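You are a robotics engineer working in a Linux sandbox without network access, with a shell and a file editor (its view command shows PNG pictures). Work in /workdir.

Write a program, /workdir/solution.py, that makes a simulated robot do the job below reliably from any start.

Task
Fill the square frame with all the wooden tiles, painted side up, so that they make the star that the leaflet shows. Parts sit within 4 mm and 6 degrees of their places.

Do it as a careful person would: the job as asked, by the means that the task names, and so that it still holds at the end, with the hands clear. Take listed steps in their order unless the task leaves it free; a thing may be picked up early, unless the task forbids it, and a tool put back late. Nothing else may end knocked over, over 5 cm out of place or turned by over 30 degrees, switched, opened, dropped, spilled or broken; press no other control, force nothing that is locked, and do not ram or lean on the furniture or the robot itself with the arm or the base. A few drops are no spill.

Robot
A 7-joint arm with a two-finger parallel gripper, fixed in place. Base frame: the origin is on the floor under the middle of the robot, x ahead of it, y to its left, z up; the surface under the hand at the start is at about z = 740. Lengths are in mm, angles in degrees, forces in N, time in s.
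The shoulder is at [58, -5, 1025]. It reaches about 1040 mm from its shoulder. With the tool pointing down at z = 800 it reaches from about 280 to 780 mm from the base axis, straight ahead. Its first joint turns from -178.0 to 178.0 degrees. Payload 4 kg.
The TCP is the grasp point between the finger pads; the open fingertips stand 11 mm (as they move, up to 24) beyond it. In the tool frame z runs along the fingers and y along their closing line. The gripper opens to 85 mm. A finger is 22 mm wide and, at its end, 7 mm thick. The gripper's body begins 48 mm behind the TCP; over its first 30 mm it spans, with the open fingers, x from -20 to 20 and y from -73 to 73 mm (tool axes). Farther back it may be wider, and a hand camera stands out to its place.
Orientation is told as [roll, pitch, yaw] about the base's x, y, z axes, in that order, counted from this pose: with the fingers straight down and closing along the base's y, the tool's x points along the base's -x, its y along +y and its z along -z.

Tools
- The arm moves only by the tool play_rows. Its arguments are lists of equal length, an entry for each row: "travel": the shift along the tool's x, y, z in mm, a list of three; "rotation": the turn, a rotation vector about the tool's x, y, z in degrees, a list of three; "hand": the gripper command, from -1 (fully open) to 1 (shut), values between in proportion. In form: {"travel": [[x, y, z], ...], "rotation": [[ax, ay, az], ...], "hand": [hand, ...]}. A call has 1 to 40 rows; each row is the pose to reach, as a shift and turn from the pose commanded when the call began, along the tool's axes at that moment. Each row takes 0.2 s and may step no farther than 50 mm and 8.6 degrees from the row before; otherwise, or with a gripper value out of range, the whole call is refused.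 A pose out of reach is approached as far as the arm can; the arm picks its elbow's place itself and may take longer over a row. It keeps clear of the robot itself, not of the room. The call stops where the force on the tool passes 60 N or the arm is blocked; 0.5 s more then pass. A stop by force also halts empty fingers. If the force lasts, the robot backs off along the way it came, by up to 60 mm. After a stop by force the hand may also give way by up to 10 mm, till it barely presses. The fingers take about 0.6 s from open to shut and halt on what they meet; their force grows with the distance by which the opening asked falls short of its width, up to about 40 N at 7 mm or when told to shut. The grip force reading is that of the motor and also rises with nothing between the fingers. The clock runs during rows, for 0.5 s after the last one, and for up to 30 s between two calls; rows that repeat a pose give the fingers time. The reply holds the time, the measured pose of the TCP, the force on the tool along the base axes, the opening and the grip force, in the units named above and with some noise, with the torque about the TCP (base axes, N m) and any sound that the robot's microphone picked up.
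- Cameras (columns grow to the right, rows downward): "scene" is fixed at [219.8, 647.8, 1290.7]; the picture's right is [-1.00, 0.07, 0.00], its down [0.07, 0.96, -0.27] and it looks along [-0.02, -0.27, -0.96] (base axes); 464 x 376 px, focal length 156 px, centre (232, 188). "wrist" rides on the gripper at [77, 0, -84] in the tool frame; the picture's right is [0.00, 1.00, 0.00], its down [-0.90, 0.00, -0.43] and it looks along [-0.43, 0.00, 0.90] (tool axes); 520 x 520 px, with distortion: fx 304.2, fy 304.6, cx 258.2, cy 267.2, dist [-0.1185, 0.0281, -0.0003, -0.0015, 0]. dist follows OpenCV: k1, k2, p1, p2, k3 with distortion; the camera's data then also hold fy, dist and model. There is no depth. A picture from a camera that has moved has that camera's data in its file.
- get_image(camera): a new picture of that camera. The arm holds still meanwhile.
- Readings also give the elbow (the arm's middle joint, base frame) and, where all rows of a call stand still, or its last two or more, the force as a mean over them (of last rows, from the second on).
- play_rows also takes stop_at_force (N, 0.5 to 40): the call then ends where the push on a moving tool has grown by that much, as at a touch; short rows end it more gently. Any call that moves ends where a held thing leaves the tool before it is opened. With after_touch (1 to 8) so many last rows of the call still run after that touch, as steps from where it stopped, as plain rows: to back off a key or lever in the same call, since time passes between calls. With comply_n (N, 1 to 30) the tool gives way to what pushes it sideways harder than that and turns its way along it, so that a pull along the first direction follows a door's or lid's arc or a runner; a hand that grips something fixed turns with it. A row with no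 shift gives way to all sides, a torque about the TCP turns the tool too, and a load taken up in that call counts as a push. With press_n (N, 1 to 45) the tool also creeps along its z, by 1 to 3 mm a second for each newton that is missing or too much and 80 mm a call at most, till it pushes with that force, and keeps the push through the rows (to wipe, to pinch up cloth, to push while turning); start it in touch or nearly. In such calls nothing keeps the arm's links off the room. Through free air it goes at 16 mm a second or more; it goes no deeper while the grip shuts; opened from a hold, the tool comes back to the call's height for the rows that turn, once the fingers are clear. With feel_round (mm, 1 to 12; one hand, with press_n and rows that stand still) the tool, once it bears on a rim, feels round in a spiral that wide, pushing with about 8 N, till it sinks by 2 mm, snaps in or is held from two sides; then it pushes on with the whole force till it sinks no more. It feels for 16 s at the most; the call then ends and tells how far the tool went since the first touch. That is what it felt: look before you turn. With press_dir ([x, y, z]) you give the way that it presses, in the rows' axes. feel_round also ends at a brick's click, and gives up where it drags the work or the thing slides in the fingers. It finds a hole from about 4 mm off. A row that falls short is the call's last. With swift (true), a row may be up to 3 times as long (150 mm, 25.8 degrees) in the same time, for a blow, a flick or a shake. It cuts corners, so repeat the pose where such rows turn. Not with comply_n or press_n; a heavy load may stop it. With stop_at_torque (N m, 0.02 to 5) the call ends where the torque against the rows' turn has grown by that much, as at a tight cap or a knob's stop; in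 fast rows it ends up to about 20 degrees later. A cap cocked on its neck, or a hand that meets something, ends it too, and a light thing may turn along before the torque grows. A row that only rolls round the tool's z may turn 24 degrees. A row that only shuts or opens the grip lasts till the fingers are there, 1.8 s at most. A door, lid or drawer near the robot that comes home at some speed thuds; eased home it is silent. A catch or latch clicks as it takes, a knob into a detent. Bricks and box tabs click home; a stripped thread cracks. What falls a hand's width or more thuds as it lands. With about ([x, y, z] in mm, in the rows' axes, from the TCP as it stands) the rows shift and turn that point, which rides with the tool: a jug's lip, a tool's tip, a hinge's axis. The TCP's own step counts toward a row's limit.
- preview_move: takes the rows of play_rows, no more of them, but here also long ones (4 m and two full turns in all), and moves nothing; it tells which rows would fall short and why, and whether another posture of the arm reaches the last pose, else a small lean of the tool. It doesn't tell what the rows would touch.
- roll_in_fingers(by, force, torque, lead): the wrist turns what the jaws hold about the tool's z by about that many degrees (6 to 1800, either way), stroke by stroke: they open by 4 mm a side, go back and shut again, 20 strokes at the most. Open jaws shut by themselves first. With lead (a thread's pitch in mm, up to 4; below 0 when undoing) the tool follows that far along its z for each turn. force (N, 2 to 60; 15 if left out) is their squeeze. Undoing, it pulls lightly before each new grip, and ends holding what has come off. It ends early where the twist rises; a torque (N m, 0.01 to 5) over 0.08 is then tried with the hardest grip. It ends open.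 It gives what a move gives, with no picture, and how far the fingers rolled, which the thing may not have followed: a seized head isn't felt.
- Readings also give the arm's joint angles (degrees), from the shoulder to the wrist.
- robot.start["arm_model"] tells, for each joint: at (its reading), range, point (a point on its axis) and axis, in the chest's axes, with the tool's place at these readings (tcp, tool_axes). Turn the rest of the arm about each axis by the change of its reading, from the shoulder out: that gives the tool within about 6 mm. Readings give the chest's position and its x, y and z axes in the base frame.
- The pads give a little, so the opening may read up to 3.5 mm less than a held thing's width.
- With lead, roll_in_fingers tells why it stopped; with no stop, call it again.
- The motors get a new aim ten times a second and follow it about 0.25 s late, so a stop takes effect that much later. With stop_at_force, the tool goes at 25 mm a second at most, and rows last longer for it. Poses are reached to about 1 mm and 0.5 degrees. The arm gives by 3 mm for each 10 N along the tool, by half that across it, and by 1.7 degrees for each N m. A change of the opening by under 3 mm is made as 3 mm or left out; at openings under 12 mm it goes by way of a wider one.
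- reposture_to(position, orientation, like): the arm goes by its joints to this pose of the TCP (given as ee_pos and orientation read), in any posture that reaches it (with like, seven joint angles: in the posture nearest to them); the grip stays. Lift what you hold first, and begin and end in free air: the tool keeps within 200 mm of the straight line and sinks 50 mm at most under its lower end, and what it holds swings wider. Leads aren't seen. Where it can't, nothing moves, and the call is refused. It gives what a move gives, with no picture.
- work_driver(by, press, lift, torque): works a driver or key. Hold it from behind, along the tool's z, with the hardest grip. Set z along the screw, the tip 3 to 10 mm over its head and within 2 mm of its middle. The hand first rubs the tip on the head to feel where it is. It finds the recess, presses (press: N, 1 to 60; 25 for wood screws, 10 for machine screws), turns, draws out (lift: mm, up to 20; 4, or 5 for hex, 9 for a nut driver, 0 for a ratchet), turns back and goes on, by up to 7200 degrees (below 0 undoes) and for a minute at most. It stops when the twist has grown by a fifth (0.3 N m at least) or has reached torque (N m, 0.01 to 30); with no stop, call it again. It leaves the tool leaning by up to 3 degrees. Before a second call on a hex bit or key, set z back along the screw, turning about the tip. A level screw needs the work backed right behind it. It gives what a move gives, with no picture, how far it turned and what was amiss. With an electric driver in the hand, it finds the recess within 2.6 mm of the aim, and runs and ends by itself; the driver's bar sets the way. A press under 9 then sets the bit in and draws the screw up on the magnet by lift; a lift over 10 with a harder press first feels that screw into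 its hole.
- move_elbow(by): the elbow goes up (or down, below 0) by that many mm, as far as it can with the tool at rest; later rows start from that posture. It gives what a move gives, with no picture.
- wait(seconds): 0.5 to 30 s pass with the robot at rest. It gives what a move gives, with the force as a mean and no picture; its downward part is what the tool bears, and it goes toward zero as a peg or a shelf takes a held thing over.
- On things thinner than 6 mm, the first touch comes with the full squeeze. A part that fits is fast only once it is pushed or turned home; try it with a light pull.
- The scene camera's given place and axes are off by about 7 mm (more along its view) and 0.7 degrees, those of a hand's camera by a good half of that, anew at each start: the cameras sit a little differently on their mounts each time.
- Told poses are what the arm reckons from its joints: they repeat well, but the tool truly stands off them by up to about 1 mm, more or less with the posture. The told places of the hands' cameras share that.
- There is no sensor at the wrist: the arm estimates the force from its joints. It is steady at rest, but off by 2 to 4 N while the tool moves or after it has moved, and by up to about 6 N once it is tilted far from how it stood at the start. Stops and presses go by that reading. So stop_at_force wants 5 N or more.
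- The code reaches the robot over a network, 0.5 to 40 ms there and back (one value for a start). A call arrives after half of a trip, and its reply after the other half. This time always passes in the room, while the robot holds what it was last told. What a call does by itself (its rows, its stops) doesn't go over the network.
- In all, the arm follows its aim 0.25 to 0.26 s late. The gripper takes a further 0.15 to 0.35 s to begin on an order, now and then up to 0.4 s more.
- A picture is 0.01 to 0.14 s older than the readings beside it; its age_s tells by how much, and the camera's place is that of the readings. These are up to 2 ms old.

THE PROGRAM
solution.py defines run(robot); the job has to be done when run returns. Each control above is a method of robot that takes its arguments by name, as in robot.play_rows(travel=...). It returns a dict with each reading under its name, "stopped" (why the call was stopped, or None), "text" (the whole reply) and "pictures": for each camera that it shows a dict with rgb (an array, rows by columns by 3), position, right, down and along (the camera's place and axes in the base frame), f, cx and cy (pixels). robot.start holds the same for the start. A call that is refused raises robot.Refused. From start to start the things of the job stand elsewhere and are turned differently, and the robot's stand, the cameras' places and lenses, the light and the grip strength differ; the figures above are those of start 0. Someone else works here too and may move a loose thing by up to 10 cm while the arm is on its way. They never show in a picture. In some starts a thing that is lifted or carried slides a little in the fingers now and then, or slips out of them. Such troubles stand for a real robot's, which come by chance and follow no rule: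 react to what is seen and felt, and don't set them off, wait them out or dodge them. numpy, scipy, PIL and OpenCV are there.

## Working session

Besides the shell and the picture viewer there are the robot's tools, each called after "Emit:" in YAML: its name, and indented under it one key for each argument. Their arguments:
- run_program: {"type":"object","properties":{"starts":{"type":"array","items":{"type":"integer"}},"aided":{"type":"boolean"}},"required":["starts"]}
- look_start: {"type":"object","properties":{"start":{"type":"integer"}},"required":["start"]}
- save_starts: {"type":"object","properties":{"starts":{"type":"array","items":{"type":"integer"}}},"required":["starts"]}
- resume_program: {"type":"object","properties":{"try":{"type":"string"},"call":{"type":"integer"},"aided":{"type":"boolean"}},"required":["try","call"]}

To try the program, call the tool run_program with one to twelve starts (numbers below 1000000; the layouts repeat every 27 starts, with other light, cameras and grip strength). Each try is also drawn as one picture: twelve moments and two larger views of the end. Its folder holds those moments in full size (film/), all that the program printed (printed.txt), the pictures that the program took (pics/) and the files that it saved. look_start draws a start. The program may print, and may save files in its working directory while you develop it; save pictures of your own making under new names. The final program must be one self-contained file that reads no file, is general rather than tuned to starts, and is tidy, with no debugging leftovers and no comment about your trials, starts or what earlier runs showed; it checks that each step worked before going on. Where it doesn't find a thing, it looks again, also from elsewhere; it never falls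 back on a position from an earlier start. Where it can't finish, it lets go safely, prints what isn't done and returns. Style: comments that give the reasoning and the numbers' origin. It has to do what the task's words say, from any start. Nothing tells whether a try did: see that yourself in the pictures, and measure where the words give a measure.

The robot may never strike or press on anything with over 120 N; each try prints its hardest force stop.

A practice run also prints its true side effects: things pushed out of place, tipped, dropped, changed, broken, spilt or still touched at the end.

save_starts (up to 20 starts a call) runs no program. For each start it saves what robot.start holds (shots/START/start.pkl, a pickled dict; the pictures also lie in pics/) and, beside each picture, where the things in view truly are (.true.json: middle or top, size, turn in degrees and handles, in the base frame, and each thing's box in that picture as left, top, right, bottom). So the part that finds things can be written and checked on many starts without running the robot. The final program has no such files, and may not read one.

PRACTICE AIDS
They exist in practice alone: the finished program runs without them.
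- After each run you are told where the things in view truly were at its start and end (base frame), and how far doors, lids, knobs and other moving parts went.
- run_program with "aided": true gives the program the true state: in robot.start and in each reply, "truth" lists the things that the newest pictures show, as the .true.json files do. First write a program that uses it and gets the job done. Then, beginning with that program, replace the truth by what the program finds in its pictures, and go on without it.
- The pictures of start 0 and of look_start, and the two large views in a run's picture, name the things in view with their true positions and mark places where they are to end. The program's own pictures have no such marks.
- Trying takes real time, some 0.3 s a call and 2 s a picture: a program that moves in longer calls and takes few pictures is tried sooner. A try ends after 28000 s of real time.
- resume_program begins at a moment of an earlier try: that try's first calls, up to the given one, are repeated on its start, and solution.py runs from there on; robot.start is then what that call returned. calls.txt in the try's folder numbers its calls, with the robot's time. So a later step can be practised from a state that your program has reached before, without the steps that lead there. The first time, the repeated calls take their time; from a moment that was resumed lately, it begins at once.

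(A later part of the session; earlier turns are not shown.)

```bash
cd /workdir && cat src/65_tiles.py src/70_plan.py
```

```text
# --------------------------------------------------------- finding the tiles

def colour_maps(view, room):
    """For each kind's paint and for bare wood, how much each pixel looks like it,
    from -1 to 1; 0 where it can't be told. The limits lie midway between the tones
    of the paints and those of the boards (redness 0.26, blueness -0.37) and table."""
    red, blue, light = view.tones()
    warm = red - blue
    maps = {SQUARE: (-red - 0.14) / 0.07, RED: (red - 0.58) / 0.12,
            YELLOW: np.minimum(-blue - red - 0.3, red - 0.05) / 0.08}
    # White paint is pale against wood, though its sides take on some of the wood's glow.
    pale = np.maximum((blue + 0.17) / 0.04, np.minimum((blue + 0.24) / 0.06, 0.0))
    pale = np.minimum.reduce([pale, (red + 0.08) / 0.04, (0.35 - red) / 0.05, (light + 0.9) / 0.2])
    # Against the table it is only a little warmer or lighter than the table close by.
    on_wood = view.cover(room.bases)
    plain = np.float32(table_pixels(view) & ~on_wood & (light < 0.35))
    around = [cv2.blur(tone * plain, (121, 121)) / (cv2.blur(plain, (121, 121)) + 0.02) for tone in (warm, light)]
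    unlike = np.maximum((cv2.GaussianBlur(warm, (0, 0), 1.0) - around[0] - 0.045) / 0.025,
                        (light - around[1] - 0.25) / 0.08)
    maps[TRIANGLE] = np.where(cv2.erode(np.uint8(on_wood), np.ones((7, 7))), pale, np.minimum(pale, unlike))
    # A tile's bare wood (warmth 0.37) is paler than the frame's floor (0.51) and the boards (0.64).
    # In their glow it can be as warm as they are, so there warmth doesn't speak against it.
    bare = np.minimum.reduce([(-blue - 0.13) / 0.04, (red + 0.02) / 0.04, -maps[RED], -maps[YELLOW]])
    maps["bare"] = np.minimum(bare, np.where(on_wood, np.maximum((0.47 - warm) / 0.08, 0.0), 1.0))
    # The rim is as pale as a tile, and so are wall and floor beyond the table.
    grid = np.stack(np.meshgrid(*(np.linspace(0, n - 1, 65) for n in view.size)), -1)
    beyond = room.table.distance(view.on_level(grid, TABLE - 1.0)).reshape(65, 65)
    doubt = (cv2.resize(beyond, tuple(view.size)) > 0) & ~on_wood | view.cover(room.frame.bodies[1:], 2)
    for key in (TRIANGLE, "bare"):
        # Opening removes the thin fringe where wood blurs into the table.
        maps[key] = cv2.morphologyEx(np.where(doubt, np.minimum(maps[key], 0), maps[key]), cv2.MORPH_OPEN, np.ones((5, 5)))
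    # Another paint may be a tile in front, so it counts less against a kind than the background does.
    painted = np.maximum.reduce([maps[kind] for kind in KINDS]) > 0.5
    maps = {key: np.where(painted & (key in KINDS), np.maximum(image, -0.4), image) for key, image in maps.items()}
    unknown = view.cover(view.fingers + ([room.leaflet] if room.leaflet else []), 4)
    unknown[[0, -1]] = unknown[:, [0, -1]] = True
    return {key: np.float32(np.clip(image, -1.0, 1.0) * ~unknown) for key, image in maps.items()}


def area_sum(row_sums, pixels, edges, count=12):
    """For many convex figures at once, the sum of an image over each. row_sums are
    its running sums along the rows; pixels holds each figure's corners."""
    a, b = (pixels[:, edges[:, k], None] for k in (0, 1))
    top, bottom = a[..., 1].min(axis=1), a[..., 1].max(axis=1)
    y = top + (bottom - top) * (np.arange(count, dtype=np.float32) + 0.5) / count
    part = (y[:, None] - a[..., 1]) / (b[..., 1] - a[..., 1] + 1e-4)
    x, crossed = a[..., 0] + part * (b[..., 0] - a[..., 0]), np.abs(part - 0.5) <= 0.501
    left, right = (View.sample(row_sums, np.stack([k * np.where(crossed, k * x, -3e4).max(axis=1) - 0.5, y], -1))
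                   for k in (-1, 1))
    return ((right - left) * (bottom - top)).mean(axis=1)


class Match:
    """How well poses of a tile near a point fit the colours in some views."""

    def __init__(self, kind, point, views):
        self.kind, self.looks = kind, []
        for view in views:
            colours = view.colours
            scale = (view.camera.local(point)[2] / view.focal[0]) ** 2 / len(views)
            self.looks.append((view, np.cumsum(colours[kind] * np.float32(scale), axis=1),
                               np.cumsum((colours["bare"] - colours[kind]) * np.float32(scale), axis=1)))
        edges = np.array(kind.shape.edges)
        self.outline = np.vstack([edges[(edges[:, 2] < 2)], edges[(edges[:, 2] > edges[:, 3]) & (edges[:, 3] > 1)]])
        self.underside = edges[edges[:, 2] == 1]

    def __call__(self, R, p):
        """The area (square mm) of right colour under each pose, less that of wrong colour."""
        corners = np.einsum("nij,cj->nci", R, self.kind.shape.corners) + p[:, None]
        score = -30.0 * np.maximum(TABLE - 1.0 - corners[..., 2].min(axis=1), 0.0)
        for view, paint, bare in self.looks:
            pixels = np.float32(view.project(corners))
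            shows = np.einsum("ni,ni->n", R[..., 2], p - view.camera.p) > self.kind.height / 2
            score += area_sum(paint, pixels, self.outline) + shows * area_sum(bare, pixels, self.underside)
        return score

    def climb(self, R, p, spread, rounds=14, axes=np.eye(3)):
        """Improve many poses by ever smaller random steps, dropping the worst on the
        way. spread counts as give does in fit. Returns the survivors, best first."""
        dice, score = np.random.default_rng(len(p)), self(R, p)
        for k in range(rounds):
            keep = np.argsort(-score)[:int(100 * 0.08 ** (k / (rounds - 1)))]
            R, p, score, n = R[keep], p[keep], score[keep], len(keep)
            tries = 480 // n
            steps = dice.normal(size=(tries * n, 2, 3)) * np.reshape(spread, (2, 3)) * 0.15 ** (k / rounds)
            steps = steps * dice.uniform(0.2, 1.0, (tries * n, 1, 1)) @ axes.T
            new_R = Rotation.from_rotvec(steps[:, 1], degrees=True).as_matrix() @ np.tile(R, (tries, 1, 1))
            new_p = steps[:, 0] + np.tile(p, (tries, 1))
            new = self(new_R, new_p)
            best = new.reshape(tries, n).argmax(axis=0) * n + np.arange(n)
            better = new[best] > score
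            R[better], p[better], score[better] = new_R[best[better]], new_p[best[better]], new[best[better]]
        return [Pose(R[i], p[i]) for i in np.argsort(-score)]


def seeing(views, point, room, most=5):
    """The nearest views that show the point well."""
    probes = point + np.array([[0, 0, 0], [18, 0, 0], [-18, 0, 0], [0, 18, 0], [0, -18, 0]])
    good = [view for view in views if not view.hidden(probes, [room.leaflet] if room.leaflet else []).any()]
    return sorted(good, key=lambda view: np.linalg.norm(view.camera.p - point))[:most]


def colouring(tile, views, others):
    """How well the faces of a tile that the views show have their colours, from -1 to 1."""
    shape, total, weight = tile.shape, 0.0, 1e-6
    for view in views:
        sight = unit(tile.pose.local(view.camera.p))
        for k, face in enumerate(shape.faces):
            middle = shape.corners[face].mean(axis=0)
            points = tile.pose([middle + part * (c - middle) for c in shape.corners[face] for part in (0.3, 0.7)])
            share = max(sight @ shape.normals[k] - 0.15, 0.0) * (1.0 if k < 2 else 0.5) * ~view.hidden(points, others)
            values = view.sample(view.colours["bare" if k == 1 else tile.kind], view.project(points))
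            total, weight = total + share @ values, weight + share @ np.where(values, 1.0, 0.1)
    return total / weight


def settle(tile, views, room):
    """Fit a tile to its edges. If it then lies about flat on something, it lies exactly
    so. Returns the share of its edges that the views bear out, 0 if its colours are wrong."""
    others = [body for body in room.near(tile.pose.p, 80.0) if body is not tile]
    start = tile.pose
    share = fit([tile], views, FREE, others)
    # Turned over it would have the same edges; only the colours tell which side is painted.
    over = Pose(turn([180.0, 0.0, 0.0]))
    if colouring(Tile(tile.kind, tile.pose @ over), views, others) > colouring(tile, views, others) + 0.02:
        start, tile.pose = start @ over, tile.pose @ over
        share = fit([tile], views, FREE, others, (3, 2, 2))
    for pose in (start, tile.pose):
        up = pose.R[:, 2]
        z = min(room.levels(pose.p, 20.0) + tile.kind.height / 2, key=lambda z: abs(z - pose.p[2]))
        if abs(up[2]) > np.cos(np.radians(7.0)) and abs(pose.p[2] - z) < 3.5:
            flat = Tile(tile.kind, Pose(shortest_turn(up, UP * np.sign(up[2])) @ pose.R, pose.p).at_height(z))
            flat_share = fit([flat], views, FLAT + [0, 0, 0.3, 0, 0, 0], others, (4, 3, 2, 2))
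            if flat_share > 0.85 * share and abs(flat.pose.p[2] - z) < 2.0:
                tile.pose, share = flat.pose.at_height(z), flat_share
                break
    return share * (colouring(tile, views, others) > 0.25)


def locate(kind, seed, views, room):
    """The tile of this kind near the seed, in whatever way it lies; or None. The colours
    lead to within some 20 degrees of its pose, and the edges decide."""
    dice, match, found = np.random.default_rng(0), Match(kind, seed, views), []

    def weigh(pose):
        tile = Tile(kind, pose)
        share = settle(tile, views, room)
        found.append((share, match(tile.pose.R[None], tile.pose.p[None])[0], tile))
        return max(found, key=lambda entry: entry[0] * entry[1])

    # Most tiles lie flat, so that is always tried by itself, either side up.
    for flip in (0.0, 180.0):
        R = Rotation.from_euler("xz", [(flip, yaw) for yaw in dice.uniform(0, 360, 400)], degrees=True).as_matrix()
        p = seed + dice.normal(size=(400, 3)) * 7.0
        p[:, 2] = dice.choice(room.levels(seed, 30.0), 400) + kind.height / 2
        weigh(match.climb(R, p, [5.0, 5.0, 0.0, 0.0, 0.0, 12.0], 8)[0])
    R, p = Rotation.from_quat(dice.normal(size=(2000, 4))).as_matrix(), seed + dice.normal(size=(2000, 3)) * 7.0
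    tried = []
    for pose in match.climb(R, p, [6.0, 6.0, 5.0, 16.0, 16.0, 16.0]):
        if all(angle_between(pose.R[:, 2], up) > 10.0 for up in tried):
            tried.append(pose.R[:, 2])
            share, area, tile = weigh(pose)
    if share < 0.8 or abs(tile.pose.R[2, 2]) < 0.999:
        start = tile.pose
        for angle in range(0, 360, 60):
            share, area, tile = weigh(start @ Pose(turn(along(angle) * 14.0)))
    note("tile?", kind.name, seed.round(), len(views), "share %.2f area %.0f" % (share, area), tile.pose.p.round(1), round(tile.tilt))
    apart = all(body.gaps(tile.shape, tile.pose.R[None], tile.pose.p[None])[0] > -4.0 for body in room.near(seed, 80.0))
    return tile if share > 0.5 and area > 250.0 and apart else None


def strike_out(view, tiles):
    """Pixels that known tiles explain say nothing about others."""
    explained = view.cover(tiles, 3)
    for image in view.colours.values():
        image[explained] = 0.0


def blobs(view, kind, room):
    """(area, place) of each patch of this kind's colour on the table that could be a tile."""
    mask = (view.colours[kind] > 0.2) | ((view.colours["bare"] > 0.55) & (kind is TRIANGLE))
    _, _, stats, middles = cv2.connectedComponentsWithStats(cv2.morphologyEx(np.uint8(mask), cv2.MORPH_OPEN, np.ones((5, 5))))
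    for pixels, middle in zip(stats[1:, 4], middles[1:]):
        point = view.on_level([middle], TABLE + 22.0)[0]
        area = pixels * (view.camera.local(point)[2] / view.focal[0]) ** 2
        if 200.0 < area < 15000.0 and room.table.distance(point - UP * 40.0) < 10.0:
            yield area, point


def update_tiles(views, room, close_by=()):
    """Bring the room's tiles up to date with the views: follow those that are known, drop
    those that are gone, add the new. Returns the places of colours still unexplained.
    Tiles that aren't close by were measured better before, so they are only checked."""
    for view in views:
        view.colours = colour_maps(view, room)
    for tile in list(room.tiles):
        near = seeing(views, tile.pose.p, room)
        others = [body for body in room.near(tile.pose.p, 80.0) if body is not tile]
        if len(near) > 1 and (tile in close_by or colouring(tile, near, others) < 0.4):
            tile.examined = False
            if settle(tile, near, room) < 0.6:
                room.tiles.remove(tile)
    known = list(room.tiles)
    for view in views:
        strike_out(view, known)
    unexplained = []
    for kind in (RED, YELLOW, SQUARE, TRIANGLE):   # the tall ones hide the others
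        tried = []
        for _, seed in sorted((blob for view in views for blob in blobs(view, kind, room)), key=lambda blob: -blob[0]):
            near = seeing(views, seed, room)
            if any(np.linalg.norm(seed - p) < 20.0 for p in tried) or any(tile.distance(seed) < 8.0 for tile in room.tiles):
                continue
            tried.append(seed)
            tile = locate(kind, seed, near, room) if len(near) > 1 else None
            if tile:
                room.tiles.append(tile)
                for view in views:
                    strike_out(view, [tile])
            else:
                unexplained.append((kind, seed))
    return [(kind, seed) for kind, seed in unexplained if all(tile.distance(seed) > 12.0 for tile in room.tiles)]


def strays(view, room, point, reach):
    """Does the view show tile colours near the point that no known tile explains?"""
    view.colours = colour_maps(view, room)
    strike_out(view, room.tiles + view.held)
    return any(area > 300.0 and np.linalg.norm((place - point)[:2]) < reach
               for kind in KINDS for area, place in blobs(view, kind, room))


def follow_tile(tile, view, room, least_share=0.55):
    """Fit a known tile to one view, which tells little about its height and tilt.
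    False, and the tile is left as it was, if it isn't made out there."""
    others, before = [body for body in room.near(tile.pose.p, 80.0) if body is not tile] + view.held, tile.pose
    share = fit([tile], [view], FLAT if tile.flat else [3.0, 3.0, 0.15, 0.3, 0.3, 2.0], others)
    colour = colouring(tile, [view], others)
    note("  follow", tile.kind.name[:5], "%.2f %.2f" % (share, colour), before.step_to(tile.pose).round(2))
    if share < least_share or colour < -0.2:
        tile.pose = before
    return tile.pose is not before


def follow_frame(views, room):
    """Fit the frame, with the tiles in it, to the views. It seems to stand a little
    differently in each posture of the arm. False if it isn't where it was."""
    things = [room.frame] + room.framed
    before = [thing.pose for thing in things]
    for thing, pose in zip(things, before):
        thing.pose = pose.raised(TABLE + FLOOR - before[0].p[2])
    bodies = [body for view in views for body in view.held] + room.tiles
    joint = fit(things, views, FLAT + [0, 0, 0.1, 0, 0, 0], bodies)
    share = fit([Frame(room.frame.pose)], views, FLAT / 100, bodies, (2,))
    note("frame share %.2f %.2f" % (joint, share), before[0].step_to(room.frame.pose).round(2))
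    share = max(share, joint)
    if share < 0.55:
< truncated lines 259-323 >
...,)
        if for_laying:
            choices = itertools.product(range(-12, 13, 6), (0.0, -1.8), (0.0,), cants)
        elif by_faces:
            choices = itertools.product(range(-90, 91, 9), (0.0, 3.0, -3.0), (0.0, -6.0, 6.0, -12.0, 12.0), cants)
        else:
            choices = itertools.product(range(-90, 91, 6), (0.0, 3.0, -2.0), (0.0, -5.0, 5.0), cants)
        poses, turns, costs = [], [], []
        for pitch, deeper, aside, cant in choices:
            z = turn(y * pitch) @ straight
            lean = angle_between(z, -UP)
            anchor = tile.pose(middle) + (-5.0 * z if by_faces else upper * (kind.height / 2 - DEPTH))
            for sign in (1, -1) * int(lean < 76.0):
                R = np.array([np.cross(sign * y, z), sign * y, z]).T
                turns.append(Pose(turn([-sign * outward * cant, 0.0, 0.0]), tip) @ Pose(p=-tip))
                poses.append(Pose(R, anchor + R @ ([aside, 0.0, deeper] - tip)))
                costs.append(demerit + lean / 80.0 + abs(aside) / 12.0 + cant / 8.0
                             + (abs(pitch) / 12.0 - deeper if for_laying else max(-deeper / 4.0, -deeper / 15.0)))
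        R, p = stack([pose @ canted for pose, canted in zip(poses, turns)])
        # After a mishap the choice is shaken up, so as not to repeat it.
        costs = costs + arm.awkward(R, p) + np.random.default_rng(tile.mishaps).uniform(0, min(tile.mishaps, 3), len(p))
        # A grip by the faces needs a fair part of the pads (in square mm) on the tile.
        pads = (PAD + tip) @ R.transpose(0, 2, 1) + p[:, None]
        area = 4.0 * (tile.distance(pads) < 0).sum(axis=1) if by_faces else np.full(len(p), np.inf)
        costs += np.maximum(130.0 - area, 0.0) / 50.0
        left = np.flatnonzero((arm.spare_reach(R, p) > 0) & (area > 60.0))
        left = left[room.clearance(R[left], p[left], width, ignore=tile) > 0.3]
        # Open wide where there is room, to allow for errors; else only just enough.
        for extra, demerit in ((17.0, 0.0), (11.0, 0.4), (6.0, 1.2)):
            opening = min(width + extra, 85.0)
            spare = room.clearance(R[left], p[left], opening)
            for i, gap in zip(left[spare > 1.0], spare[spare > 1.0]):
                found.append(Grasp(tile, tile.pose.inverse() @ poses[i], turns[i], width, opening,
                                   costs[i] + demerit + max(4.0 - gap, 0.0) / 4.0))
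            left = left[spare <= 1.0]
    return found


def route(room, arm, start, joints, goal, width, held=None):
    """Legs of a clear way, up, across and down, and the joints at its end; None if none is found."""
    need = min(room.clearance(*stack([start, goal]), width, held).min(), 8.0) - 0.5
    for rise, inward in ((0, 0), (35, 0), (35, 70), (100, 0), (100, 140), (200, 140)):
        stops = []
        for pose in (start, goal):
            stop = pose.at_height(max(start.p[2], goal.p[2], FLIGHT) + rise)
            toward_robot = -along(arm.azimuth(stop.p))
            stop = stop.shifted(toward_robot * inward)
            for _ in range(3):
                stop = stop.shifted(toward_robot * max(-arm.spare_reach(stop.R, stop.p), 0.0))
            stops.append(stop)
        stops = [b for a, b in zip([start] + stops, stops + [goal]) if np.abs(a.step_to(b)).max() > 1e-6] or [goal]
        legs, end = arm.legs(start, joints, stops)
        if legs is None:
            continue
        poses = [pose for a, b, laps in legs for pose in arm.line(a, b, laps, 10.0, 5.0)]
        if room.clearance(*stack(poses), width, held).min() >= need:
            return legs, end
    return None, joints


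def approach(room, arm, grasp):
    """The joints at the grasp if the hand can get there from where it is, else None."""
    way_in = arm.line(grasp.stand_off, grasp.pose, 0, 8.0)
    if room.clearance(*stack(way_in), grasp.opening).min() < 0.5:
        return None
    legs, joints = route(room, arm, arm.aim, arm.joints, grasp.stand_off, arm.opening)
    return joints if legs and arm.legs(grasp.stand_off, joints, [grasp.pose])[0] else None


def hover_height(room):
    """How high over the frame's floor a tile waits for the last look before it goes in."""
    return max([RIM] + [tile.corners[:, 2].max() - room.frame.pose.p[2] for tile in room.framed]) + 10.0


def plan_laying(tile, places, room, arm):
    """A grasp and a place (the tile's pose in the frame's axes) such that the tile
    can go straight in. None if it has to be set down and gripped anew first."""
    options = [(grasp, place @ Pose(spin(angle))) for grasp in grasps(tile, room, arm, True)
               for place in places for angle in range(0, 360, tile.kind.period)]
    if not options:
        return None
    R, p = stack([room.frame.pose @ place @ grasp.hold for grasp, place in options])
    rise, widths = hover_height(room), np.array([grasp.width for grasp, _ in options])
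    # The fingers may stop on a neighbour with the tile 3 mm over the floor; it is well down its slot by then.
    spare = np.minimum.reduce([room.clearance(R, p + 3.0 * UP, widths[0] + more, ignore=tile) for more in (0.0, LET_GO)])
    free = room.clearance(R, p + rise * UP, widths[0], ignore=tile, enough=25.0)
    twist = [np.linalg.norm(turn_vector(grasp.pose.R.T @ axes)) for (grasp, _), axes in zip(options, R)]
    cost = np.array([grasp.cost for grasp, _ in options]) + arm.awkward(R, p) + np.array(twist) / 500.0 - free / 25.0
    cost[(spare < 0.5) | (arm.spare_reach(R, p + rise * UP) < 0)] = np.inf
    joints = {}
    for i in [i for i in np.argsort(cost) if cost[i] < np.inf][:25]:
        grasp, place = options[i]
        if grasp not in joints:
            joints[grasp] = approach(room, arm, grasp)
        if joints[grasp] is not None and arm.legs(grasp.stand_off, joints[grasp], [Pose(R[i], p[i]).raised(rise)])[0]:
            return grasp, place
    return None


class Release:
    """The best slant at which to let go of a held tile over a flat top. A tile comes to rest
    on the face that the plumb line from its middle passes through, so a hand that leans
    far enough tips it from its side, or from its back, to lie painted side up.
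    down is the plumb line in the tool's axes; height is that of the TCP over the top."""

    SLANTS = np.array([turn(along(angle) * lean) @ UP for angle in range(0, 360, 15) for lean in np.arange(3.0, 79.0, 2.5)])
    TO_GO = np.array([12.0, 0.0, 6.0])   # the work left if it lands on its back, its underside, a side

    def __init__(self, kind, hold, width):
        shape, corners = kind.shape, hold.local(kind.shape.blunt)
        downs = np.vstack([-hold.R[2], UP, self.SLANTS])
        plumb = downs @ hold.R.T
        # How far inside each face's outline the plumb line passes, in degrees.
        inside = np.full((len(downs), len(shape.faces)), np.inf)
        for a, b, face, _ in shape.edges:
            inside[:, face] = np.minimum(inside[:, face], plumb @ unit(np.cross(shape.blunt[a], shape.blunt[b])))
        face, sure = inside.argmax(axis=1), np.degrees(np.arcsin(inside.max(axis=1)))
        fall = np.degrees(np.arccos(np.clip((plumb * shape.normals[face]).sum(axis=1), -1, 1)))
        tile_low = (downs @ corners.T).max(axis=1)
        drop = np.maximum(self.hand_low(round(width), downs) - tile_low, 0.0)
        cost = self.TO_GO[np.minimum(face, 2)] + fall / 40.0 + drop / 5.0 + np.maximum(18.0 - sure, 0.0) / 4.0 + (1.0 - downs[:, 2]) / 2.0
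        cost[(drop > 6.0) | (downs[:, 2] < 0.2)] = 99.0
        # Held by its sides, a tile tips reliably only about the fingers' closing line.
        cost += 20.0 * np.maximum(np.abs(downs[:, 1]) - 0.12, 0.0) * (abs(hold.R[2, 1]) < 0.5)
        # A tile that lies on a finger topples over its tip unless it stands steady on it and
        # the top. If it reaches far up between the fingers, they may drag it along.
        on_finger = np.flatnonzero((np.abs(downs[:, 1]) > 0.4) & (cost < 99.0))
        steady = self.steadiness(shape, hold, width, downs[on_finger]) - drop[on_finger]
        between = finger_tip(width) - corners[:, 2].min()
        cost[on_finger] += np.maximum(5.0 - steady, 0.0) / 2.0 + 8.0 * (steady < 1.0) + max(between - 15.0, 0.0) / 8.0
        best = cost.argmin()
        self.cost, self.down, self.fall = cost[best], downs[best], fall[best]
        self.height = tile_low[best] + drop[best]
        self.kind, self.hold, self.width = kind, hold, width

    @staticmethod
    def hand_low(width, downs):
        """How far the hand, shut on the tile or opened, reaches down from the TCP at each slant."""
        return np.max([(downs @ part.corners.T).max(axis=1) + margin + 1.0 for opening in (width, width + LET_GO)
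                       for part, margin in zip(hand_parts(round(opening)), HAND_MARGINS)], axis=0)

    @staticmethod
    def steadiness(shape, hold, width, downs):
        """How far (mm) the plumb line passes inside what bears the tile at each slant:
        the lower fingertip, the tile's lowest corner, and the next if that is as good as level with it."""
        corners = hold.local(shape.blunt[:len(shape.corners)])
        depths = downs @ corners.T
        lowest = np.argsort(-depths, axis=1)[:, :2]
        level = np.ptp(np.take_along_axis(depths, lowest, 1), axis=1, keepdims=True) < 1.5
        tips = np.array([[-9.0, 0.0, finger_tip(width)], [9.0, 0.0, finger_tip(width)]])
        tips = tips + np.sign(downs[:, None, 1:2]) * [0.0, width / 2, 0.0]
        feet = np.hstack([tips, corners[np.where(level, lowest, lowest[:, :1])]]) - hold.local(np.zeros(3))
        a, b = np.array(list(itertools.permutations(range(4), 2))).T
        ways = unit(np.cross(feet[:, a] - feet[:, b] + 1e-6, downs[:, None]))
        return (ways @ feet.transpose(0, 2, 1)).max(axis=2).min(axis=1)


def way_out(R):
    """The way in which the opened fingers first leave a tile, at one pose or many: back along
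    themselves, but level where one of them lies under the tile and would lift it."""
    return np.where(np.abs(R[..., 2, 1:2]) > 0.4, unit(-R[..., 2] * [1, 1, 1e-3]), -R[..., 2])


def plan_setting(release, room, arm, start, joints, ignore=None):
    """The tool's pose for setting a tile down on a free spot in easy reach, or None."""
    cells = Plan(room.frame.pose.p, 560.0, 16.0, TABLE).points.reshape(-1, 3)
    reach = np.linalg.norm((cells - arm.shoulder)[:, :2], axis=1)
    cells = cells[(reach > 400.0) & (reach < arm.REACH - 45.0)]
    radius = release.kind.shape.radius + release.fall / 4.0
    spots = []
    for base in [room.table] + room.boards:
        top = base.corners[0, 2]
        # It has to lie well within its base, most of all the table, and clear of what stands on that.
        spare = -base.shape.outline_distance(base.pose.local(cells)) - (radius + 25.0 if base is room.table else radius - 15.0)
        for body in room.bodies:
            if body is not ignore and body.corners[:, 2].max() > top + 2.0:
                spare = np.minimum(spare, -radius + Prism(hull(body.corners), 1.0).outline_distance(cells))
        spots += [(np.linalg.norm(cell - room.frame.pose.p) / 300.0 - min(gap, 25.0) / 12.0, np.r_[cell[:2], top])
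                  for cell, gap in zip(cells, spare) if gap > 3.0]
    spots = sorted(spots, key=lambda spot: spot[0])[:150:2]
    slant, held = shortest_turn(release.down, -UP), Tile(release.kind, release.hold.inverse())
    poses, cost = [], []
    for (merit, spot), angle in itertools.product(spots, range(0, 360, 20)):
        R = spin(angle) @ slant
        poses.append(Pose(R, np.r_[(spot - R @ held.pose.p)[:2], spot[2] + release.height]))
        cost.append(merit + np.linalg.norm(turn_vector(start.R.T @ R)) / 400.0)
    if not poses:
        return None
    R, p = stack(poses)
    opened = release.width + LET_GO
    out = p + WAY_OUT * way_out(R)
    spare = np.minimum.reduce([room.clearance(R, stop + 7.0 * UP, opened, ignore=ignore)
                               for stop in (p, out, out - 20.0 * R[..., 2] - 4.0 * UP)])
    cost = np.array(cost) + arm.awkward(R, p) - spare / 4.0
    cost[(spare < 7.0) | (arm.spare_reach(R, p) < 10.0)] = np.inf
    for i in [i for i in np.argsort(cost) if cost[i] < np.inf][:120]:
        away = Pose(R[i], out[i] - 20.0 * R[i][:, 2])
        legs, end = arm.legs(start, joints, [poses[i].raised(30.0), poses[i], away])
        # The arm has to get out again, too, which it doesn't once the wrist is wound far round.
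        if (legs and arm.excess(end) < -4.0 and abs(end[4]) < 125.0
                and arm.legs(away, end, [away.raised(60.0), arm.view_pose(p[i], 90.0, -165.0)])[0]):
            return poses[i]
    return None


def plan_fetching(tile, room, arm):
    """The grasp that brings a tile nearest to lying painted side up on a free spot; or None."""
    options = grasps(tile, room, arm, False)
    costs = [grasp.cost + Release(tile.kind, grasp.hold, grasp.width).cost for grasp in options]
    # The best ones are much alike, so some from further down the list are tried as well.
    order = np.argsort(costs)
    for i in np.r_[order[:25], order[25::len(order) // 25 + 1]]:
        grasp = options[i]
        joints = approach(room, arm, grasp)
        release = Release(tile.kind, grasp.hold, grasp.width)
        if joints is not None and plan_setting(release, room, arm, grasp.stand_off, joints, tile):
            note("fetch: cost %.1f, of it release %.1f, fall %.0f" % (costs[i], release.cost, release.fall), grasp.width, grasp.pose.R[:, 2].round(2), release.down.round(2))
            return grasp
    return None


def plan_entry(kind, goal, room):
    """Poses that take a tile down into its slot, and its least room on the way. Just
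    over each level of neighbours it moves to where it clears them best, if need be right
    up against the taller ones that it is already between. Just over the floor it moves home."""
    floor, span = room.frame.pose.p[2], np.arange(-4.2, 4.3, 0.3)
    steps = np.array(list(itertools.product(span, span, np.arange(-2.0, 2.1, 0.5))))
    R = Rotation.from_euler("z", steps[:, 2], degrees=True).as_matrix() @ goal.R
    p = goal.p + steps * [1, 1, 0]
    astray = np.hypot(steps[:, 0], steps[:, 1]) + np.radians(np.abs(steps[:, 2])) * kind.shape.radius
    levels = {}
    for body in room.near(goal.p, kind.shape.radius + 8.0):
        top = round((body.corners[:, 2].max() - floor) / 2.0) * 2.0
        if top > 2.0 and body.gaps(kind.shape, *stack([goal]))[0] < 8.0:
            levels[top] = np.minimum(levels.get(top, np.inf), body.gaps(kind.shape, R, p))
    way, passed, least = [], np.full(len(p), np.inf), np.inf
    for top in sorted(levels, reverse=True):
        best = np.argmax(np.minimum(levels[top], 1.6) + 3.0 * np.minimum(passed - 0.3, 0.0) - 0.1 * astray)
        way.append((Pose(R[best], p[best]), top + 2.5))
        passed, least = np.minimum(passed, levels[top]), min(least, levels[top][best])
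    best = np.argmax(3.0 * np.minimum(passed - 0.3, 0.0) - astray)
    return way + [(Pose(R[best], p[best]), 0.0)], least
```

```bash
cd /workdir && cat src/80_job.py; cat /tmp/f2.py; cat /tmp/f1.py
```

```text
# ----------------------------------------------------------------- the job

class Job:
    def __init__(self, robot):
        self.robot, self.arm, self.camera = robot, Arm(robot), Camera()
        self.room = None
        self.grasp = None    # while a tile is held
        self.source = None   # the tool's pose where that tile was taken
        self.subject = None  # the tile that is being worked on
        self.fruitless = 0   # steps since a tile was last laid
        self.focus = None    # where to look first if something goes wrong

    # ---- moving and looking

    @property
    def held(self):
        """The held tile in the tool's axes."""
        return self.grasp and Tile(self.grasp.tile.kind, self.grasp.hold.inverse())

    def go(self, goal):
        arm = self.arm
        # A wrist that has wound round in a slanting pose would soon meet the end of a joint.
        if not self.grasp and abs(arm.joints[4]) > 105.0:
            note("unwind", arm.joints)
            arm.unwind()
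        if self.room:
            legs, _ = route(self.room, arm, arm.aim, arm.joints, goal, arm.width, self.held)
        else:
            legs, _ = arm.legs(arm.aim, arm.joints, [goal])
        if not legs:
            raise Trouble("no clear way to %s" % goal.p.round())
        arm.travel(legs)

    def picture(self):
        view = View(self.robot.get_image(camera="wrist")["pictures"]["wrist"], self.camera, self.arm.pose, round(self.arm.width))
        if self.grasp:
            view.held = [Tile(self.held.kind, self.arm.pose @ self.held.pose)]
        return view

    def pictures(self, poses):
        """A picture from each of the poses that the arm can get to."""
        views = []
        for pose in poses:
            if not self.room or self.room.clearance(*stack([pose]), 85.0)[0] > 8.0:
                try:
                    self.go(pose)
                    views.append(self.picture())
                except Trouble as trouble:
                    note("skipped a view:", trouble)
        return views

    def circle(self, point, height, sides, back=0.0):
        """Poses that look at a point from these sides, beginning with the nearer end."""
        if abs(self.arm.joints[6] - 170.0 - sides[0] * 0.85) > abs(self.arm.joints[6] - 170.0 - sides[-1] * 0.85):
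            sides = sides[::-1]
        return [self.arm.view_pose(point, height, side, back) for side in sides]

    def glances(self):
        """Pictures that may show the frame: the scene camera's, then the wrist camera's all round."""
        yield View(self.robot.get_image(camera="scene")["pictures"]["scene"], Camera())
        for side in range(-30, -331, -60):
            yield from self.pictures([self.arm.view_pose(self.arm.rest_pose.at_height(TABLE).p, 330.0, side)])

    def find_the_frame(self):
        """Find the frame from afar, make sure of it from above, and calibrate the wrist camera on it."""
        arm = self.arm
        for glance in self.glances():
            frame = find_frame(glance, arm.shoulder, arm.REACH + 40.0)
            views = frame and self.pictures([arm.view_pose(frame.pose.p, 260.0, -30.0)])
            frame = views and find_frame(views[0], frame.pose.p)
            views = frame and self.pictures([arm.view_pose(frame.pose.p, height, side)
                                             for height, side in ((150, -30), (120, -115), (150, -205), (120, -295))])
            frame = views and find_frame(views[0], frame.pose.p)
            if frame and len(views) > 2 and calibrate(frame, views) > 0.7:
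                learn_table(frame, views)
                note("camera", self.camera.fix.p.round(2), "frame", frame.pose.p.round(1), round(frame.pose.yaw, 1))
                return frame, views
            self.camera.fix = Pose()
        raise Trouble("the frame was not found")

    def survey(self, frame, views=(), wider=False):
        """Look over the table to both sides of the frame and take stock."""
        arm = self.arm
        azimuth = arm.azimuth(frame.pose.p)
        ahead = azimuth + wrap(frame.pose.yaw - azimuth, 90.0)
        if wider:
            stations = ((-420, 90, -280), (-200, 120, -150), (-300, -110, -40), (0, -110, -60), (300, -110, -40), (200, 120, -170), (400, 90, -260))
        else:
            stations = ((200, -40, -295), (370, -30, -265), (330, 0, -170), (370, -20, -70), (170, -30, -35),
                        (-170, -30, -35), (-370, -20, -60), (-330, 0, -170), (-370, -40, -260), (-190, -40, -290))
        views = list(views) + self.pictures([arm.view_pose(frame.pose.p + along(ahead + 90.0) * left + along(ahead) * far, 250.0 + 40.0 * wider, side)
                                             for left, far, side in stations])
        if self.room is None:
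            self.room = Room(frame)
            self.room.table = find_table(frame, views)
            # A wall may stand at any edge of the table, except toward the robot.
            ring = [arm.shoulder + along(angle) * 380.0 for angle in range(0, 360, 30)]
            self.room.bounds = Body(Prism(hull(np.vstack([self.room.table.corners, ring])), 4000.0), Pose())
        room = self.room
        if not wider or len(room.boards) < 2:
            room.boards = max(find_boards(frame, room.table, views), room.boards, key=len)
        if not wider or not room.leaflet:
            room.leaflet = find_leaflet(frame, views) or room.leaflet
        for kind, place in update_tiles(views, room):
            if self.missing(kind) > 0 and all(tile.distance(place) > 12.0 for tile in room.tiles):
                self.look_closely(place)
        # A fifth tile of a kind is one that has left its old place unseen.
        for kind in KINDS:
            for tile in [tile for tile in room.tiles if tile.kind is kind and self.missing(kind) < 0]:
                self.look_closely(tile.pose.p)

    def missing(self, kind):
        return 4 - sum(tile.kind is kind for tile in self.room.tiles)

    def look_closely(self, point, height=100.0):
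        """Look at a place from three sides and bring the tiles there up to date."""
        room, point = self.room, np.r_[point[:2], TABLE + 25.0]
        self.arm.set_opening(85.0)
        views = self.pictures(self.circle(point, height, (-50, -165, -280), 35.0))
        if len(seeing(views, point, room)) < 3:
            views += self.pictures(self.circle(point, height + 50.0, (-105, -225)))
        if np.linalg.norm(point - room.frame.pose.p) < 130.0 and views and not follow_frame(views, room):
            self.refind_frame()
        reach = 110.0 * (height < 150.0)
        unexplained = update_tiles(views, room, room.tiles_within(point, reach))
        for tile in room.tiles_within(point, reach / 2):
            tile.examined = True
        return unexplained

    def refind_frame(self):
        """The frame has been moved: find it again, and keep what lies in it with it."""
        room = self.room
        for side in (-60.0, -180.0, -290.0):
            for view in self.pictures([self.arm.view_pose(room.frame.pose.p, 280.0, side)]):
                found = find_frame(view, room.frame.pose.p)
                if found and fit([found], [view], FLAT, room.tiles) > 0.6:
                    yaw = room.frame.pose.yaw + wrap(found.pose.yaw - room.frame.pose.yaw, 90.0)
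                    motion = Pose(spin(yaw), found.pose.p) @ room.frame.pose.inverse()
                    for thing in room.framed + [room.frame]:
                        thing.pose = motion @ thing.pose
                    return
        raise Trouble("the frame was not found again")

    def take_stock(self, point):
        """After something unforeseen at this point: look there, then ever wider till all tiles are known."""
        unexplained = self.look_closely(point)
        if any(self.missing(kind) for kind in KINDS):
            unexplained = self.look_closely(point, 210.0)
        for kind, place in unexplained:
            if self.missing(kind) > 0:
                self.look_closely(place)
        for wider in (False, True):
            if any(self.missing(kind) for kind in KINDS):
                self.survey(self.room.frame, wider=wider)

    # ---- handling tiles

    def take(self, grasp):
        """Pick a tile up, after a last look at it and its surroundings."""
        arm, room, tile = self.arm, self.room, grasp.tile
        self.focus, self.subject = tile.pose.p, tile
        self.go(grasp.stand_off)
        view = self.picture()
        view.colours = colour_maps(view, room)
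        note("take", tile.kind.name, tile.pose.p.round(1), "tilt %.0f cost %.1f" % (tile.tilt, grasp.cost), grasp.pose.R[:, 2].round(2), grasp.opening)
        if not follow_tile(tile, view, room):
            raise Trouble("the %s is not where it was" % tile.kind.name)
        # After a mishap the surroundings have been looked at closely, which outweighs one view.
        if not tile.mishaps and strays(view, room, tile.pose.p, 75.0):
            raise Trouble("something new lies by the %s" % tile.kind.name)
        arm.set_opening(grasp.opening)
        if not arm.creep(grasp.pose @ Pose(p=-30.0 * UP), grasp.pose):
            raise Trouble("the fingers met something on the way to the %s" % tile.kind.name)
        self.source = arm.aim
        # The fingers centre the tile between them, wherever along them it lies.
        grasp.hold = grasp.hold @ Pose(p=grasp.pose.local(arm.pose.p) * [1, 0, 1])
        arm.set_opening(0.0)
        note("width", arm.width, grasp.width, arm.reply["grasp_force"])
        if abs(arm.width - grasp.width + 0.5) > 3.5:
            arm.set_opening(grasp.opening)
            raise Trouble("the fingers did not close on the %s as they should" % tile.kind.name)
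        room.tiles.remove(tile)
        self.grasp = grasp
        lifted = arm.aim.raised(20.0)
        if not arm.creep(lifted, force=15.0) or not arm.play(arm.line(lifted, lifted.raised(20.0), 0, 10.0)):
            raise Trouble("the %s did not come up" % tile.kind.name)

    def holding(self):
        """Is a tile in the hand? The fingers are told to shut, so they do once it has slipped out."""
        if self.grasp and self.arm.width < self.grasp.width - 12.0:
            self.grasp, self.focus = None, self.arm.pose.p
        return bool(self.grasp)

    def check_hold(self):
        """A picture in which the held tile has been measured; raises Trouble if it is gone."""
        if not self.holding():
            raise Trouble("the tile has slipped out")
        view = self.picture()
        made_out = follow_held(view.held[0], view, self.room)
        if made_out:
            self.grasp.hold = view.held[0].pose.inverse() @ view.tool
        return view, made_out

    def let_go(self, back):
        """Open a little and draw the fingers back, slowly while they are beside the tile."""
        arm, tile = self.arm, self.grasp.tile
        tile.pose, tile.examined, tile.crowds = arm.pose @ self.held.pose, False, False
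        self.room.tiles.append(tile)
        self.grasp, self.focus = None, tile.pose.p
        arm.set_opening(min(arm.width + LET_GO, 85.0))
        out = arm.aim.shifted(WAY_OUT * way_out(arm.aim.R))
        arm.play(arm.line(arm.aim, out, 0, 5.0) + arm.line(out, out @ Pose(p=(WAY_OUT - back) * UP), 0, 20.0))
        return tile

    def set_down(self):
        """Put the held tile on a free spot, as near to painted side up as the hold allows."""
        arm, room, grasp = self.arm, self.room, self.grasp
        self.check_hold()
        release = Release(grasp.tile.kind, grasp.hold, grasp.width)
        pose = plan_setting(release, room, arm, arm.aim, arm.joints)
        if pose is None:
            raise Trouble("no free spot for the %s" % grasp.tile.kind.name)
        note("set down", pose.p.round(), "fall %.0f cost %.1f" % (release.fall, release.cost), release.down.round(2))
        self.go(pose.raised(30.0))
        arm.creep(pose.raised(10.0))
        # The tile has to stand on its edge before the fingers open; 1 mm too far presses with about 5 N.
        touched = not arm.creep(pose.raised(-1.0), step=2.0, force=14.0)
        note("  touched", touched, (arm.pose.p - pose.p).round(1))
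        self.take_stock(self.let_go(45.0).pose.p)

    def lay(self, place):
        """Lower the held tile into its place, steering by one picture that shows both."""
        arm, room, grasp = self.arm, self.room, self.grasp
        kind = grasp.tile.kind
        for attempt in range(4):
            self.go((room.frame.pose @ place @ grasp.hold).raised(hover_height(room) + 3.0 * attempt))
            view, made_out = self.check_hold()
            self.focus = room.frame.pose.p
            if not made_out:
                raise Trouble("the held %s was not made out" % kind.name)
            if not follow_frame([view], room):
                self.refind_frame()
                continue
            if not grasp.tile.mishaps and strays(view, room, room.frame.pose(place.p), 70.0):
                raise Trouble("something new lies in the frame")
            goal = room.frame.pose @ place
            way, least = plan_entry(kind, goal, room)
            if least < -1.2:
                # That is more than the bevel pushes aside. If it is so a second time, after
                # a closer look, the neighbour that crowds in most has to be laid anew.
                if grasp.tile.mishaps and room.framed:
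                    min(room.framed, key=lambda other: other.gaps(kind.shape, *stack([goal]))[0]).crowds = True
                raise Trouble("the slot for the %s is too narrow" % kind.name)
            # It goes down till it nearly lies on the floor, or the fingers nearly on its neighbours.
            home, lifts = way[-1][0] @ grasp.hold, np.arange(0.4, 12.0, 0.4)
            clear = np.minimum(*[room.clearance(*stack([home.raised(z) for z in lifts]), grasp.width + more) for more in (0.0, LET_GO)])
            lift = lifts[np.argmax(clear > 0.6)]
            if lift > 5.5 or clear.max() <= 0.6:
                raise Trouble("the %s sits too deep in the fingers" % kind.name)
            stops = []
            for (pose, height), (before, _) in zip(way, way[:1] + way):
                stops += [(each @ grasp.hold).raised(max(height, lift + 2.0)) for each in (before, pose)]
            stops.append(home.raised(lift))
            arm.creep(stops[0].at_height(arm.aim.p[2]), stops[0], step=3.0)
            error = stops[0].step_to(arm.pose)
            entered = arm.creep(*stops[1:], step=1.6, force=9.0)
            high = (arm.pose @ self.held.pose).p[2] - way[-1][0].p[2]
            note("lay", kind.name, "least %.1f lift %.1f" % (least, lift), "err", error.round(2), stops[-1].step_to(arm.pose).round(2), entered, "high %.1f" % high, arm.force)
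            if entered and high < lift + 3.0:
                break
            arm.creep(arm.aim.at_height(stops[0].p[2] + 5.0), force=20.0)
        else:
            raise Trouble("the %s does not go in" % kind.name)
        tile = self.let_go(65.0)
        tile.pose, self.fruitless = way[-1][0], 0
        self.check_laid(tile)

    def check_laid(self, tile):
        """Measure the tile just laid and those that it may have pushed."""
        room = self.room
        self.arm.set_opening(85.0)
        view = self.picture()
        view.colours = colour_maps(view, room)
        if not follow_frame([view], room):
            raise Trouble("the frame is not where it was")
        if not follow_tile(tile, view, room):
            raise Trouble("the %s does not lie as it should" % tile.kind.name)
        # Neighbours are partly hidden, so it takes a clear fit to show that one has moved.
        for other in room.framed:
            if other is not tile and np.linalg.norm(other.pose.p - tile.pose.p) < 75.0 and seeing([view], other.pose.p, room):
                other.examined &= not follow_tile(other, view, room, 0.75)

    # ---- the order of the work

    def progress(self):
        """The places still open, as (kind, pose in the frame's axes), and the tiles not in a place."""
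        room, places, loose = self.room, [], list(self.room.tiles)
        for kind, pose, outward in star():
            for tile in loose:
                local = room.frame.pose.inverse() @ tile.pose
                # The task allows 4 mm and 6 degrees; the rest is kept for errors of measuring.
                if (tile.kind is kind and tile.flat and not tile.crowds and np.linalg.norm(local.p - pose.p) < 3.5
                        and abs(wrap(local.yaw - pose.yaw, kind.period)) < 4.0):
                    loose.remove(tile)
                    break
            else:
                places.append((kind, pose.shifted(outward)))
        return places, loose

    def step(self, places, loose):
        """Lay one tile of the leaflet's present step, or bring one nearer to being laid."""
        arm, room = self.arm, self.room
        kind = places[0][0]
        # A tile that lies astray in the frame is in the way of all others, so it goes first.
        tiles = [tile for tile in loose if tile in room.framed] or [tile for tile in loose if tile.kind is kind]
        if not tiles:
            raise Trouble("a %s is missing" % kind.name)
        # Turning a tile from its back takes four steps at most; more count as mishaps.
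        self.fruitless += 1
        for tile in tiles:
            tile.mishaps = max(tile.mishaps, self.fruitless - 5)
        tiles.sort(key=lambda tile: (tile.mishaps, not tile.flat, np.linalg.norm(tile.pose.p - room.frame.pose.p)))
        for tile in tiles:
            if not tile.examined and (not tile.flat or tile in room.framed):
                self.look_closely(tile.pose.p)
                tile.examined = True
                return
            plan = tile.kind is kind and plan_laying(tile, [pose for each, pose in places if each is kind], room, arm)
            if plan:
                self.take(plan[0])
                return self.lay(plan[1])
        # If none of them can be gripped at all, what stands next to them is cleared away, the tallest first.
        beside = [other for other in room.tiles if other not in tiles and min(other.distance(tile.pose.p) for tile in tiles) < 45.0]
        for tile in tiles + sorted(beside, key=lambda other: -other.corners[:, 2].max()):
            grasp = plan_fetching(tile, room, arm)
            if grasp:
                self.take(grasp)
                return self.set_down()
        self.focus = tiles[0].pose.p
        raise Trouble("no %s can be taken" % tiles[0].kind.name)

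    def empty_hand(self):
        """Put down what the hand still holds: on a free spot, or else where it came from."""
        arm = self.arm
        if self.holding():
            try:
                arm.creep(arm.aim.raised(max(FLIGHT - arm.aim.p[2], 1.0)), force=20.0)
                self.set_down()
            except Trouble as trouble:
                note("trouble:", trouble)
        if self.holding():
            self.go(self.source.raised(40.0))
            arm.creep(self.source, step=3.0, force=6.0)
            self.take_stock(self.let_go(45.0).pose.p)

    def recover(self):
        """After trouble: empty the hand, lift it off the work and look at what has happened."""
        arm = self.arm
        if self.subject:
            self.subject.mishaps += 1
        self.subject = None
        self.holding()
        point = self.focus
        self.empty_hand()
        if arm.aim.p[2] < FLIGHT:
            arm.creep(arm.aim @ Pose(p=-40.0 * UP), force=20.0)
        if not route(self.room, arm, arm.aim, arm.joints, arm.rest_pose, arm.width)[0]:
            arm.unwind()
        self.take_stock(point)

    def work(self):
        frame, views = self.find_the_frame()
        self.focus = frame.pose.p
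        self.survey(frame, views)
        if any(self.missing(kind) for kind in KINDS):
            self.survey(frame, wider=True)
        troubles, upset = 0, False
        # 16 tiles take some 25 steps; the rest is for mishaps.
        for _ in range(100):
            try:
                if upset:
                    self.recover()
                upset, self.subject = False, None
                places, loose = self.progress()
                if places:
                    self.step(places, loose)
                    continue
                self.look_closely(self.room.frame.pose.p, 130.0)
                if not self.progress()[0]:
                    return
            except Trouble as trouble:
                note("TROUBLE:", trouble)
                troubles, upset = troubles + 1, True
                if troubles > 20:
                    raise

    def withdraw(self):
        """End with an empty hand, well over the work."""
        arm = self.arm
        try:
            self.empty_hand()
        except Trouble as trouble:
            note("trouble:", trouble)
        if self.holding():
            # With no way to a good place, the tile is let down on what lies under it.
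            arm.creep(arm.aim.at_height(TABLE + 15.0), step=3.0, force=6.0)
            self.let_go(45.0)
        arm.creep(arm.aim.at_height(max(arm.aim.p[2], TABLE + 150.0)), step=20.0, force=20.0)


def run(robot):
    job = Job(robot)
    for part in (job.work, job.withdraw):
        try:
            part()
        except Trouble as trouble:
            print("Stopped:", trouble)
    places = job.progress()[0] if job.room else list(star())
    print("Not laid: " + ", ".join(place[0].name for place in places) if places else "The star is complete.")
exec(open('/tmp/f1.py').read().split("if __name__")[0])
def fl(frame, views):
    plan = Plan(frame.pose.p, 560.0, 5.0, TABLE)
    tones = [view.tones() for view in views]
    papers = [(np.abs(red) < 0.1) & (np.abs(red - blue - 0.17) < 0.13) & (light > 0.1) | (view.rgb.min(axis=2) > 248)
              for view, (red, blue, light) in zip(views, tones)]
    paper = plan.draw(views, papers)
    table = plan.draw(views, [table_pixels(view) & ~white for view, white in zip(views, papers)])
    ink = plan.draw(views, [(red < -0.12) | (red > 0.55) for red, _, _ in tones])
    half = (-LEAFLET.height / 2, LEAFLET.height / 2)
    def score(yaw):
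        return (plan.means(paper, yaw, (1, 20), half) + plan.means(table, yaw, (-12, -2), half)
                - plan.means(table, yaw, (1, 80), half) + 10*np.minimum(plan.means(ink, yaw, (20, 120), half),0.05))
    for merit,foot in plan.peaks(score, heading(frame.pose.p) + np.arange(-70.0, 71.0, 1.5), 2, 250.0):
        i=np.unravel_index(np.linalg.norm(plan.points-foot.p,axis=2).argmin(),paper[0].shape)
        print("%.2f"%merit, foot.p.round(), round(foot.yaw, 1),'ink %.3f'%plan.means(ink, foot.yaw, (20, 120), half)[i],end=' | ')
    print()
    return np.dstack([paper[0],table[0],ink[0]])
ims=[]
for name in ('018_start85','018_start221','015_start102','011_start76'):
    r=Run(name); V,room=survey_views(r)
    print(name,end=' '); ims.append(np.uint8(255*fl(room.frame,V))[::-1])
for s in (27,49):
    V,frame,T=load(s); print(s,end=' '); ims.append(np.uint8(255*fl(frame,V[5:]))[::-1])
grid(ims,3,2,'/workdir/my/a.png')
exec(open('/workdir/my/data.py').read())
def survey_views(r):
    ns=[n for n in r.pics if 'room' not in r.calls[n-1][2].get('snap',{})]
    first=[n for n in r.pics if n>ns[-1]][0]
    ns=ns[-14:]
    V=[r.view(n) for n in ns]; r.view(first); room=r.room(first)
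    return V,room
if __name__=='__main__':
  for d in sorted(glob.glob('/workdir/runs/01[0158]*')):
    name=d.split('/')[-1]
    try: r=Run(name); V,room=survey_views(r)
    except Exception as e: continue
    print(name,end=' '); find_leaflet(room.frame,V)
  for s in STARTS:
    V,frame,T=load(s); print(s,end=' '); find_leaflet(frame,V[5:])
```

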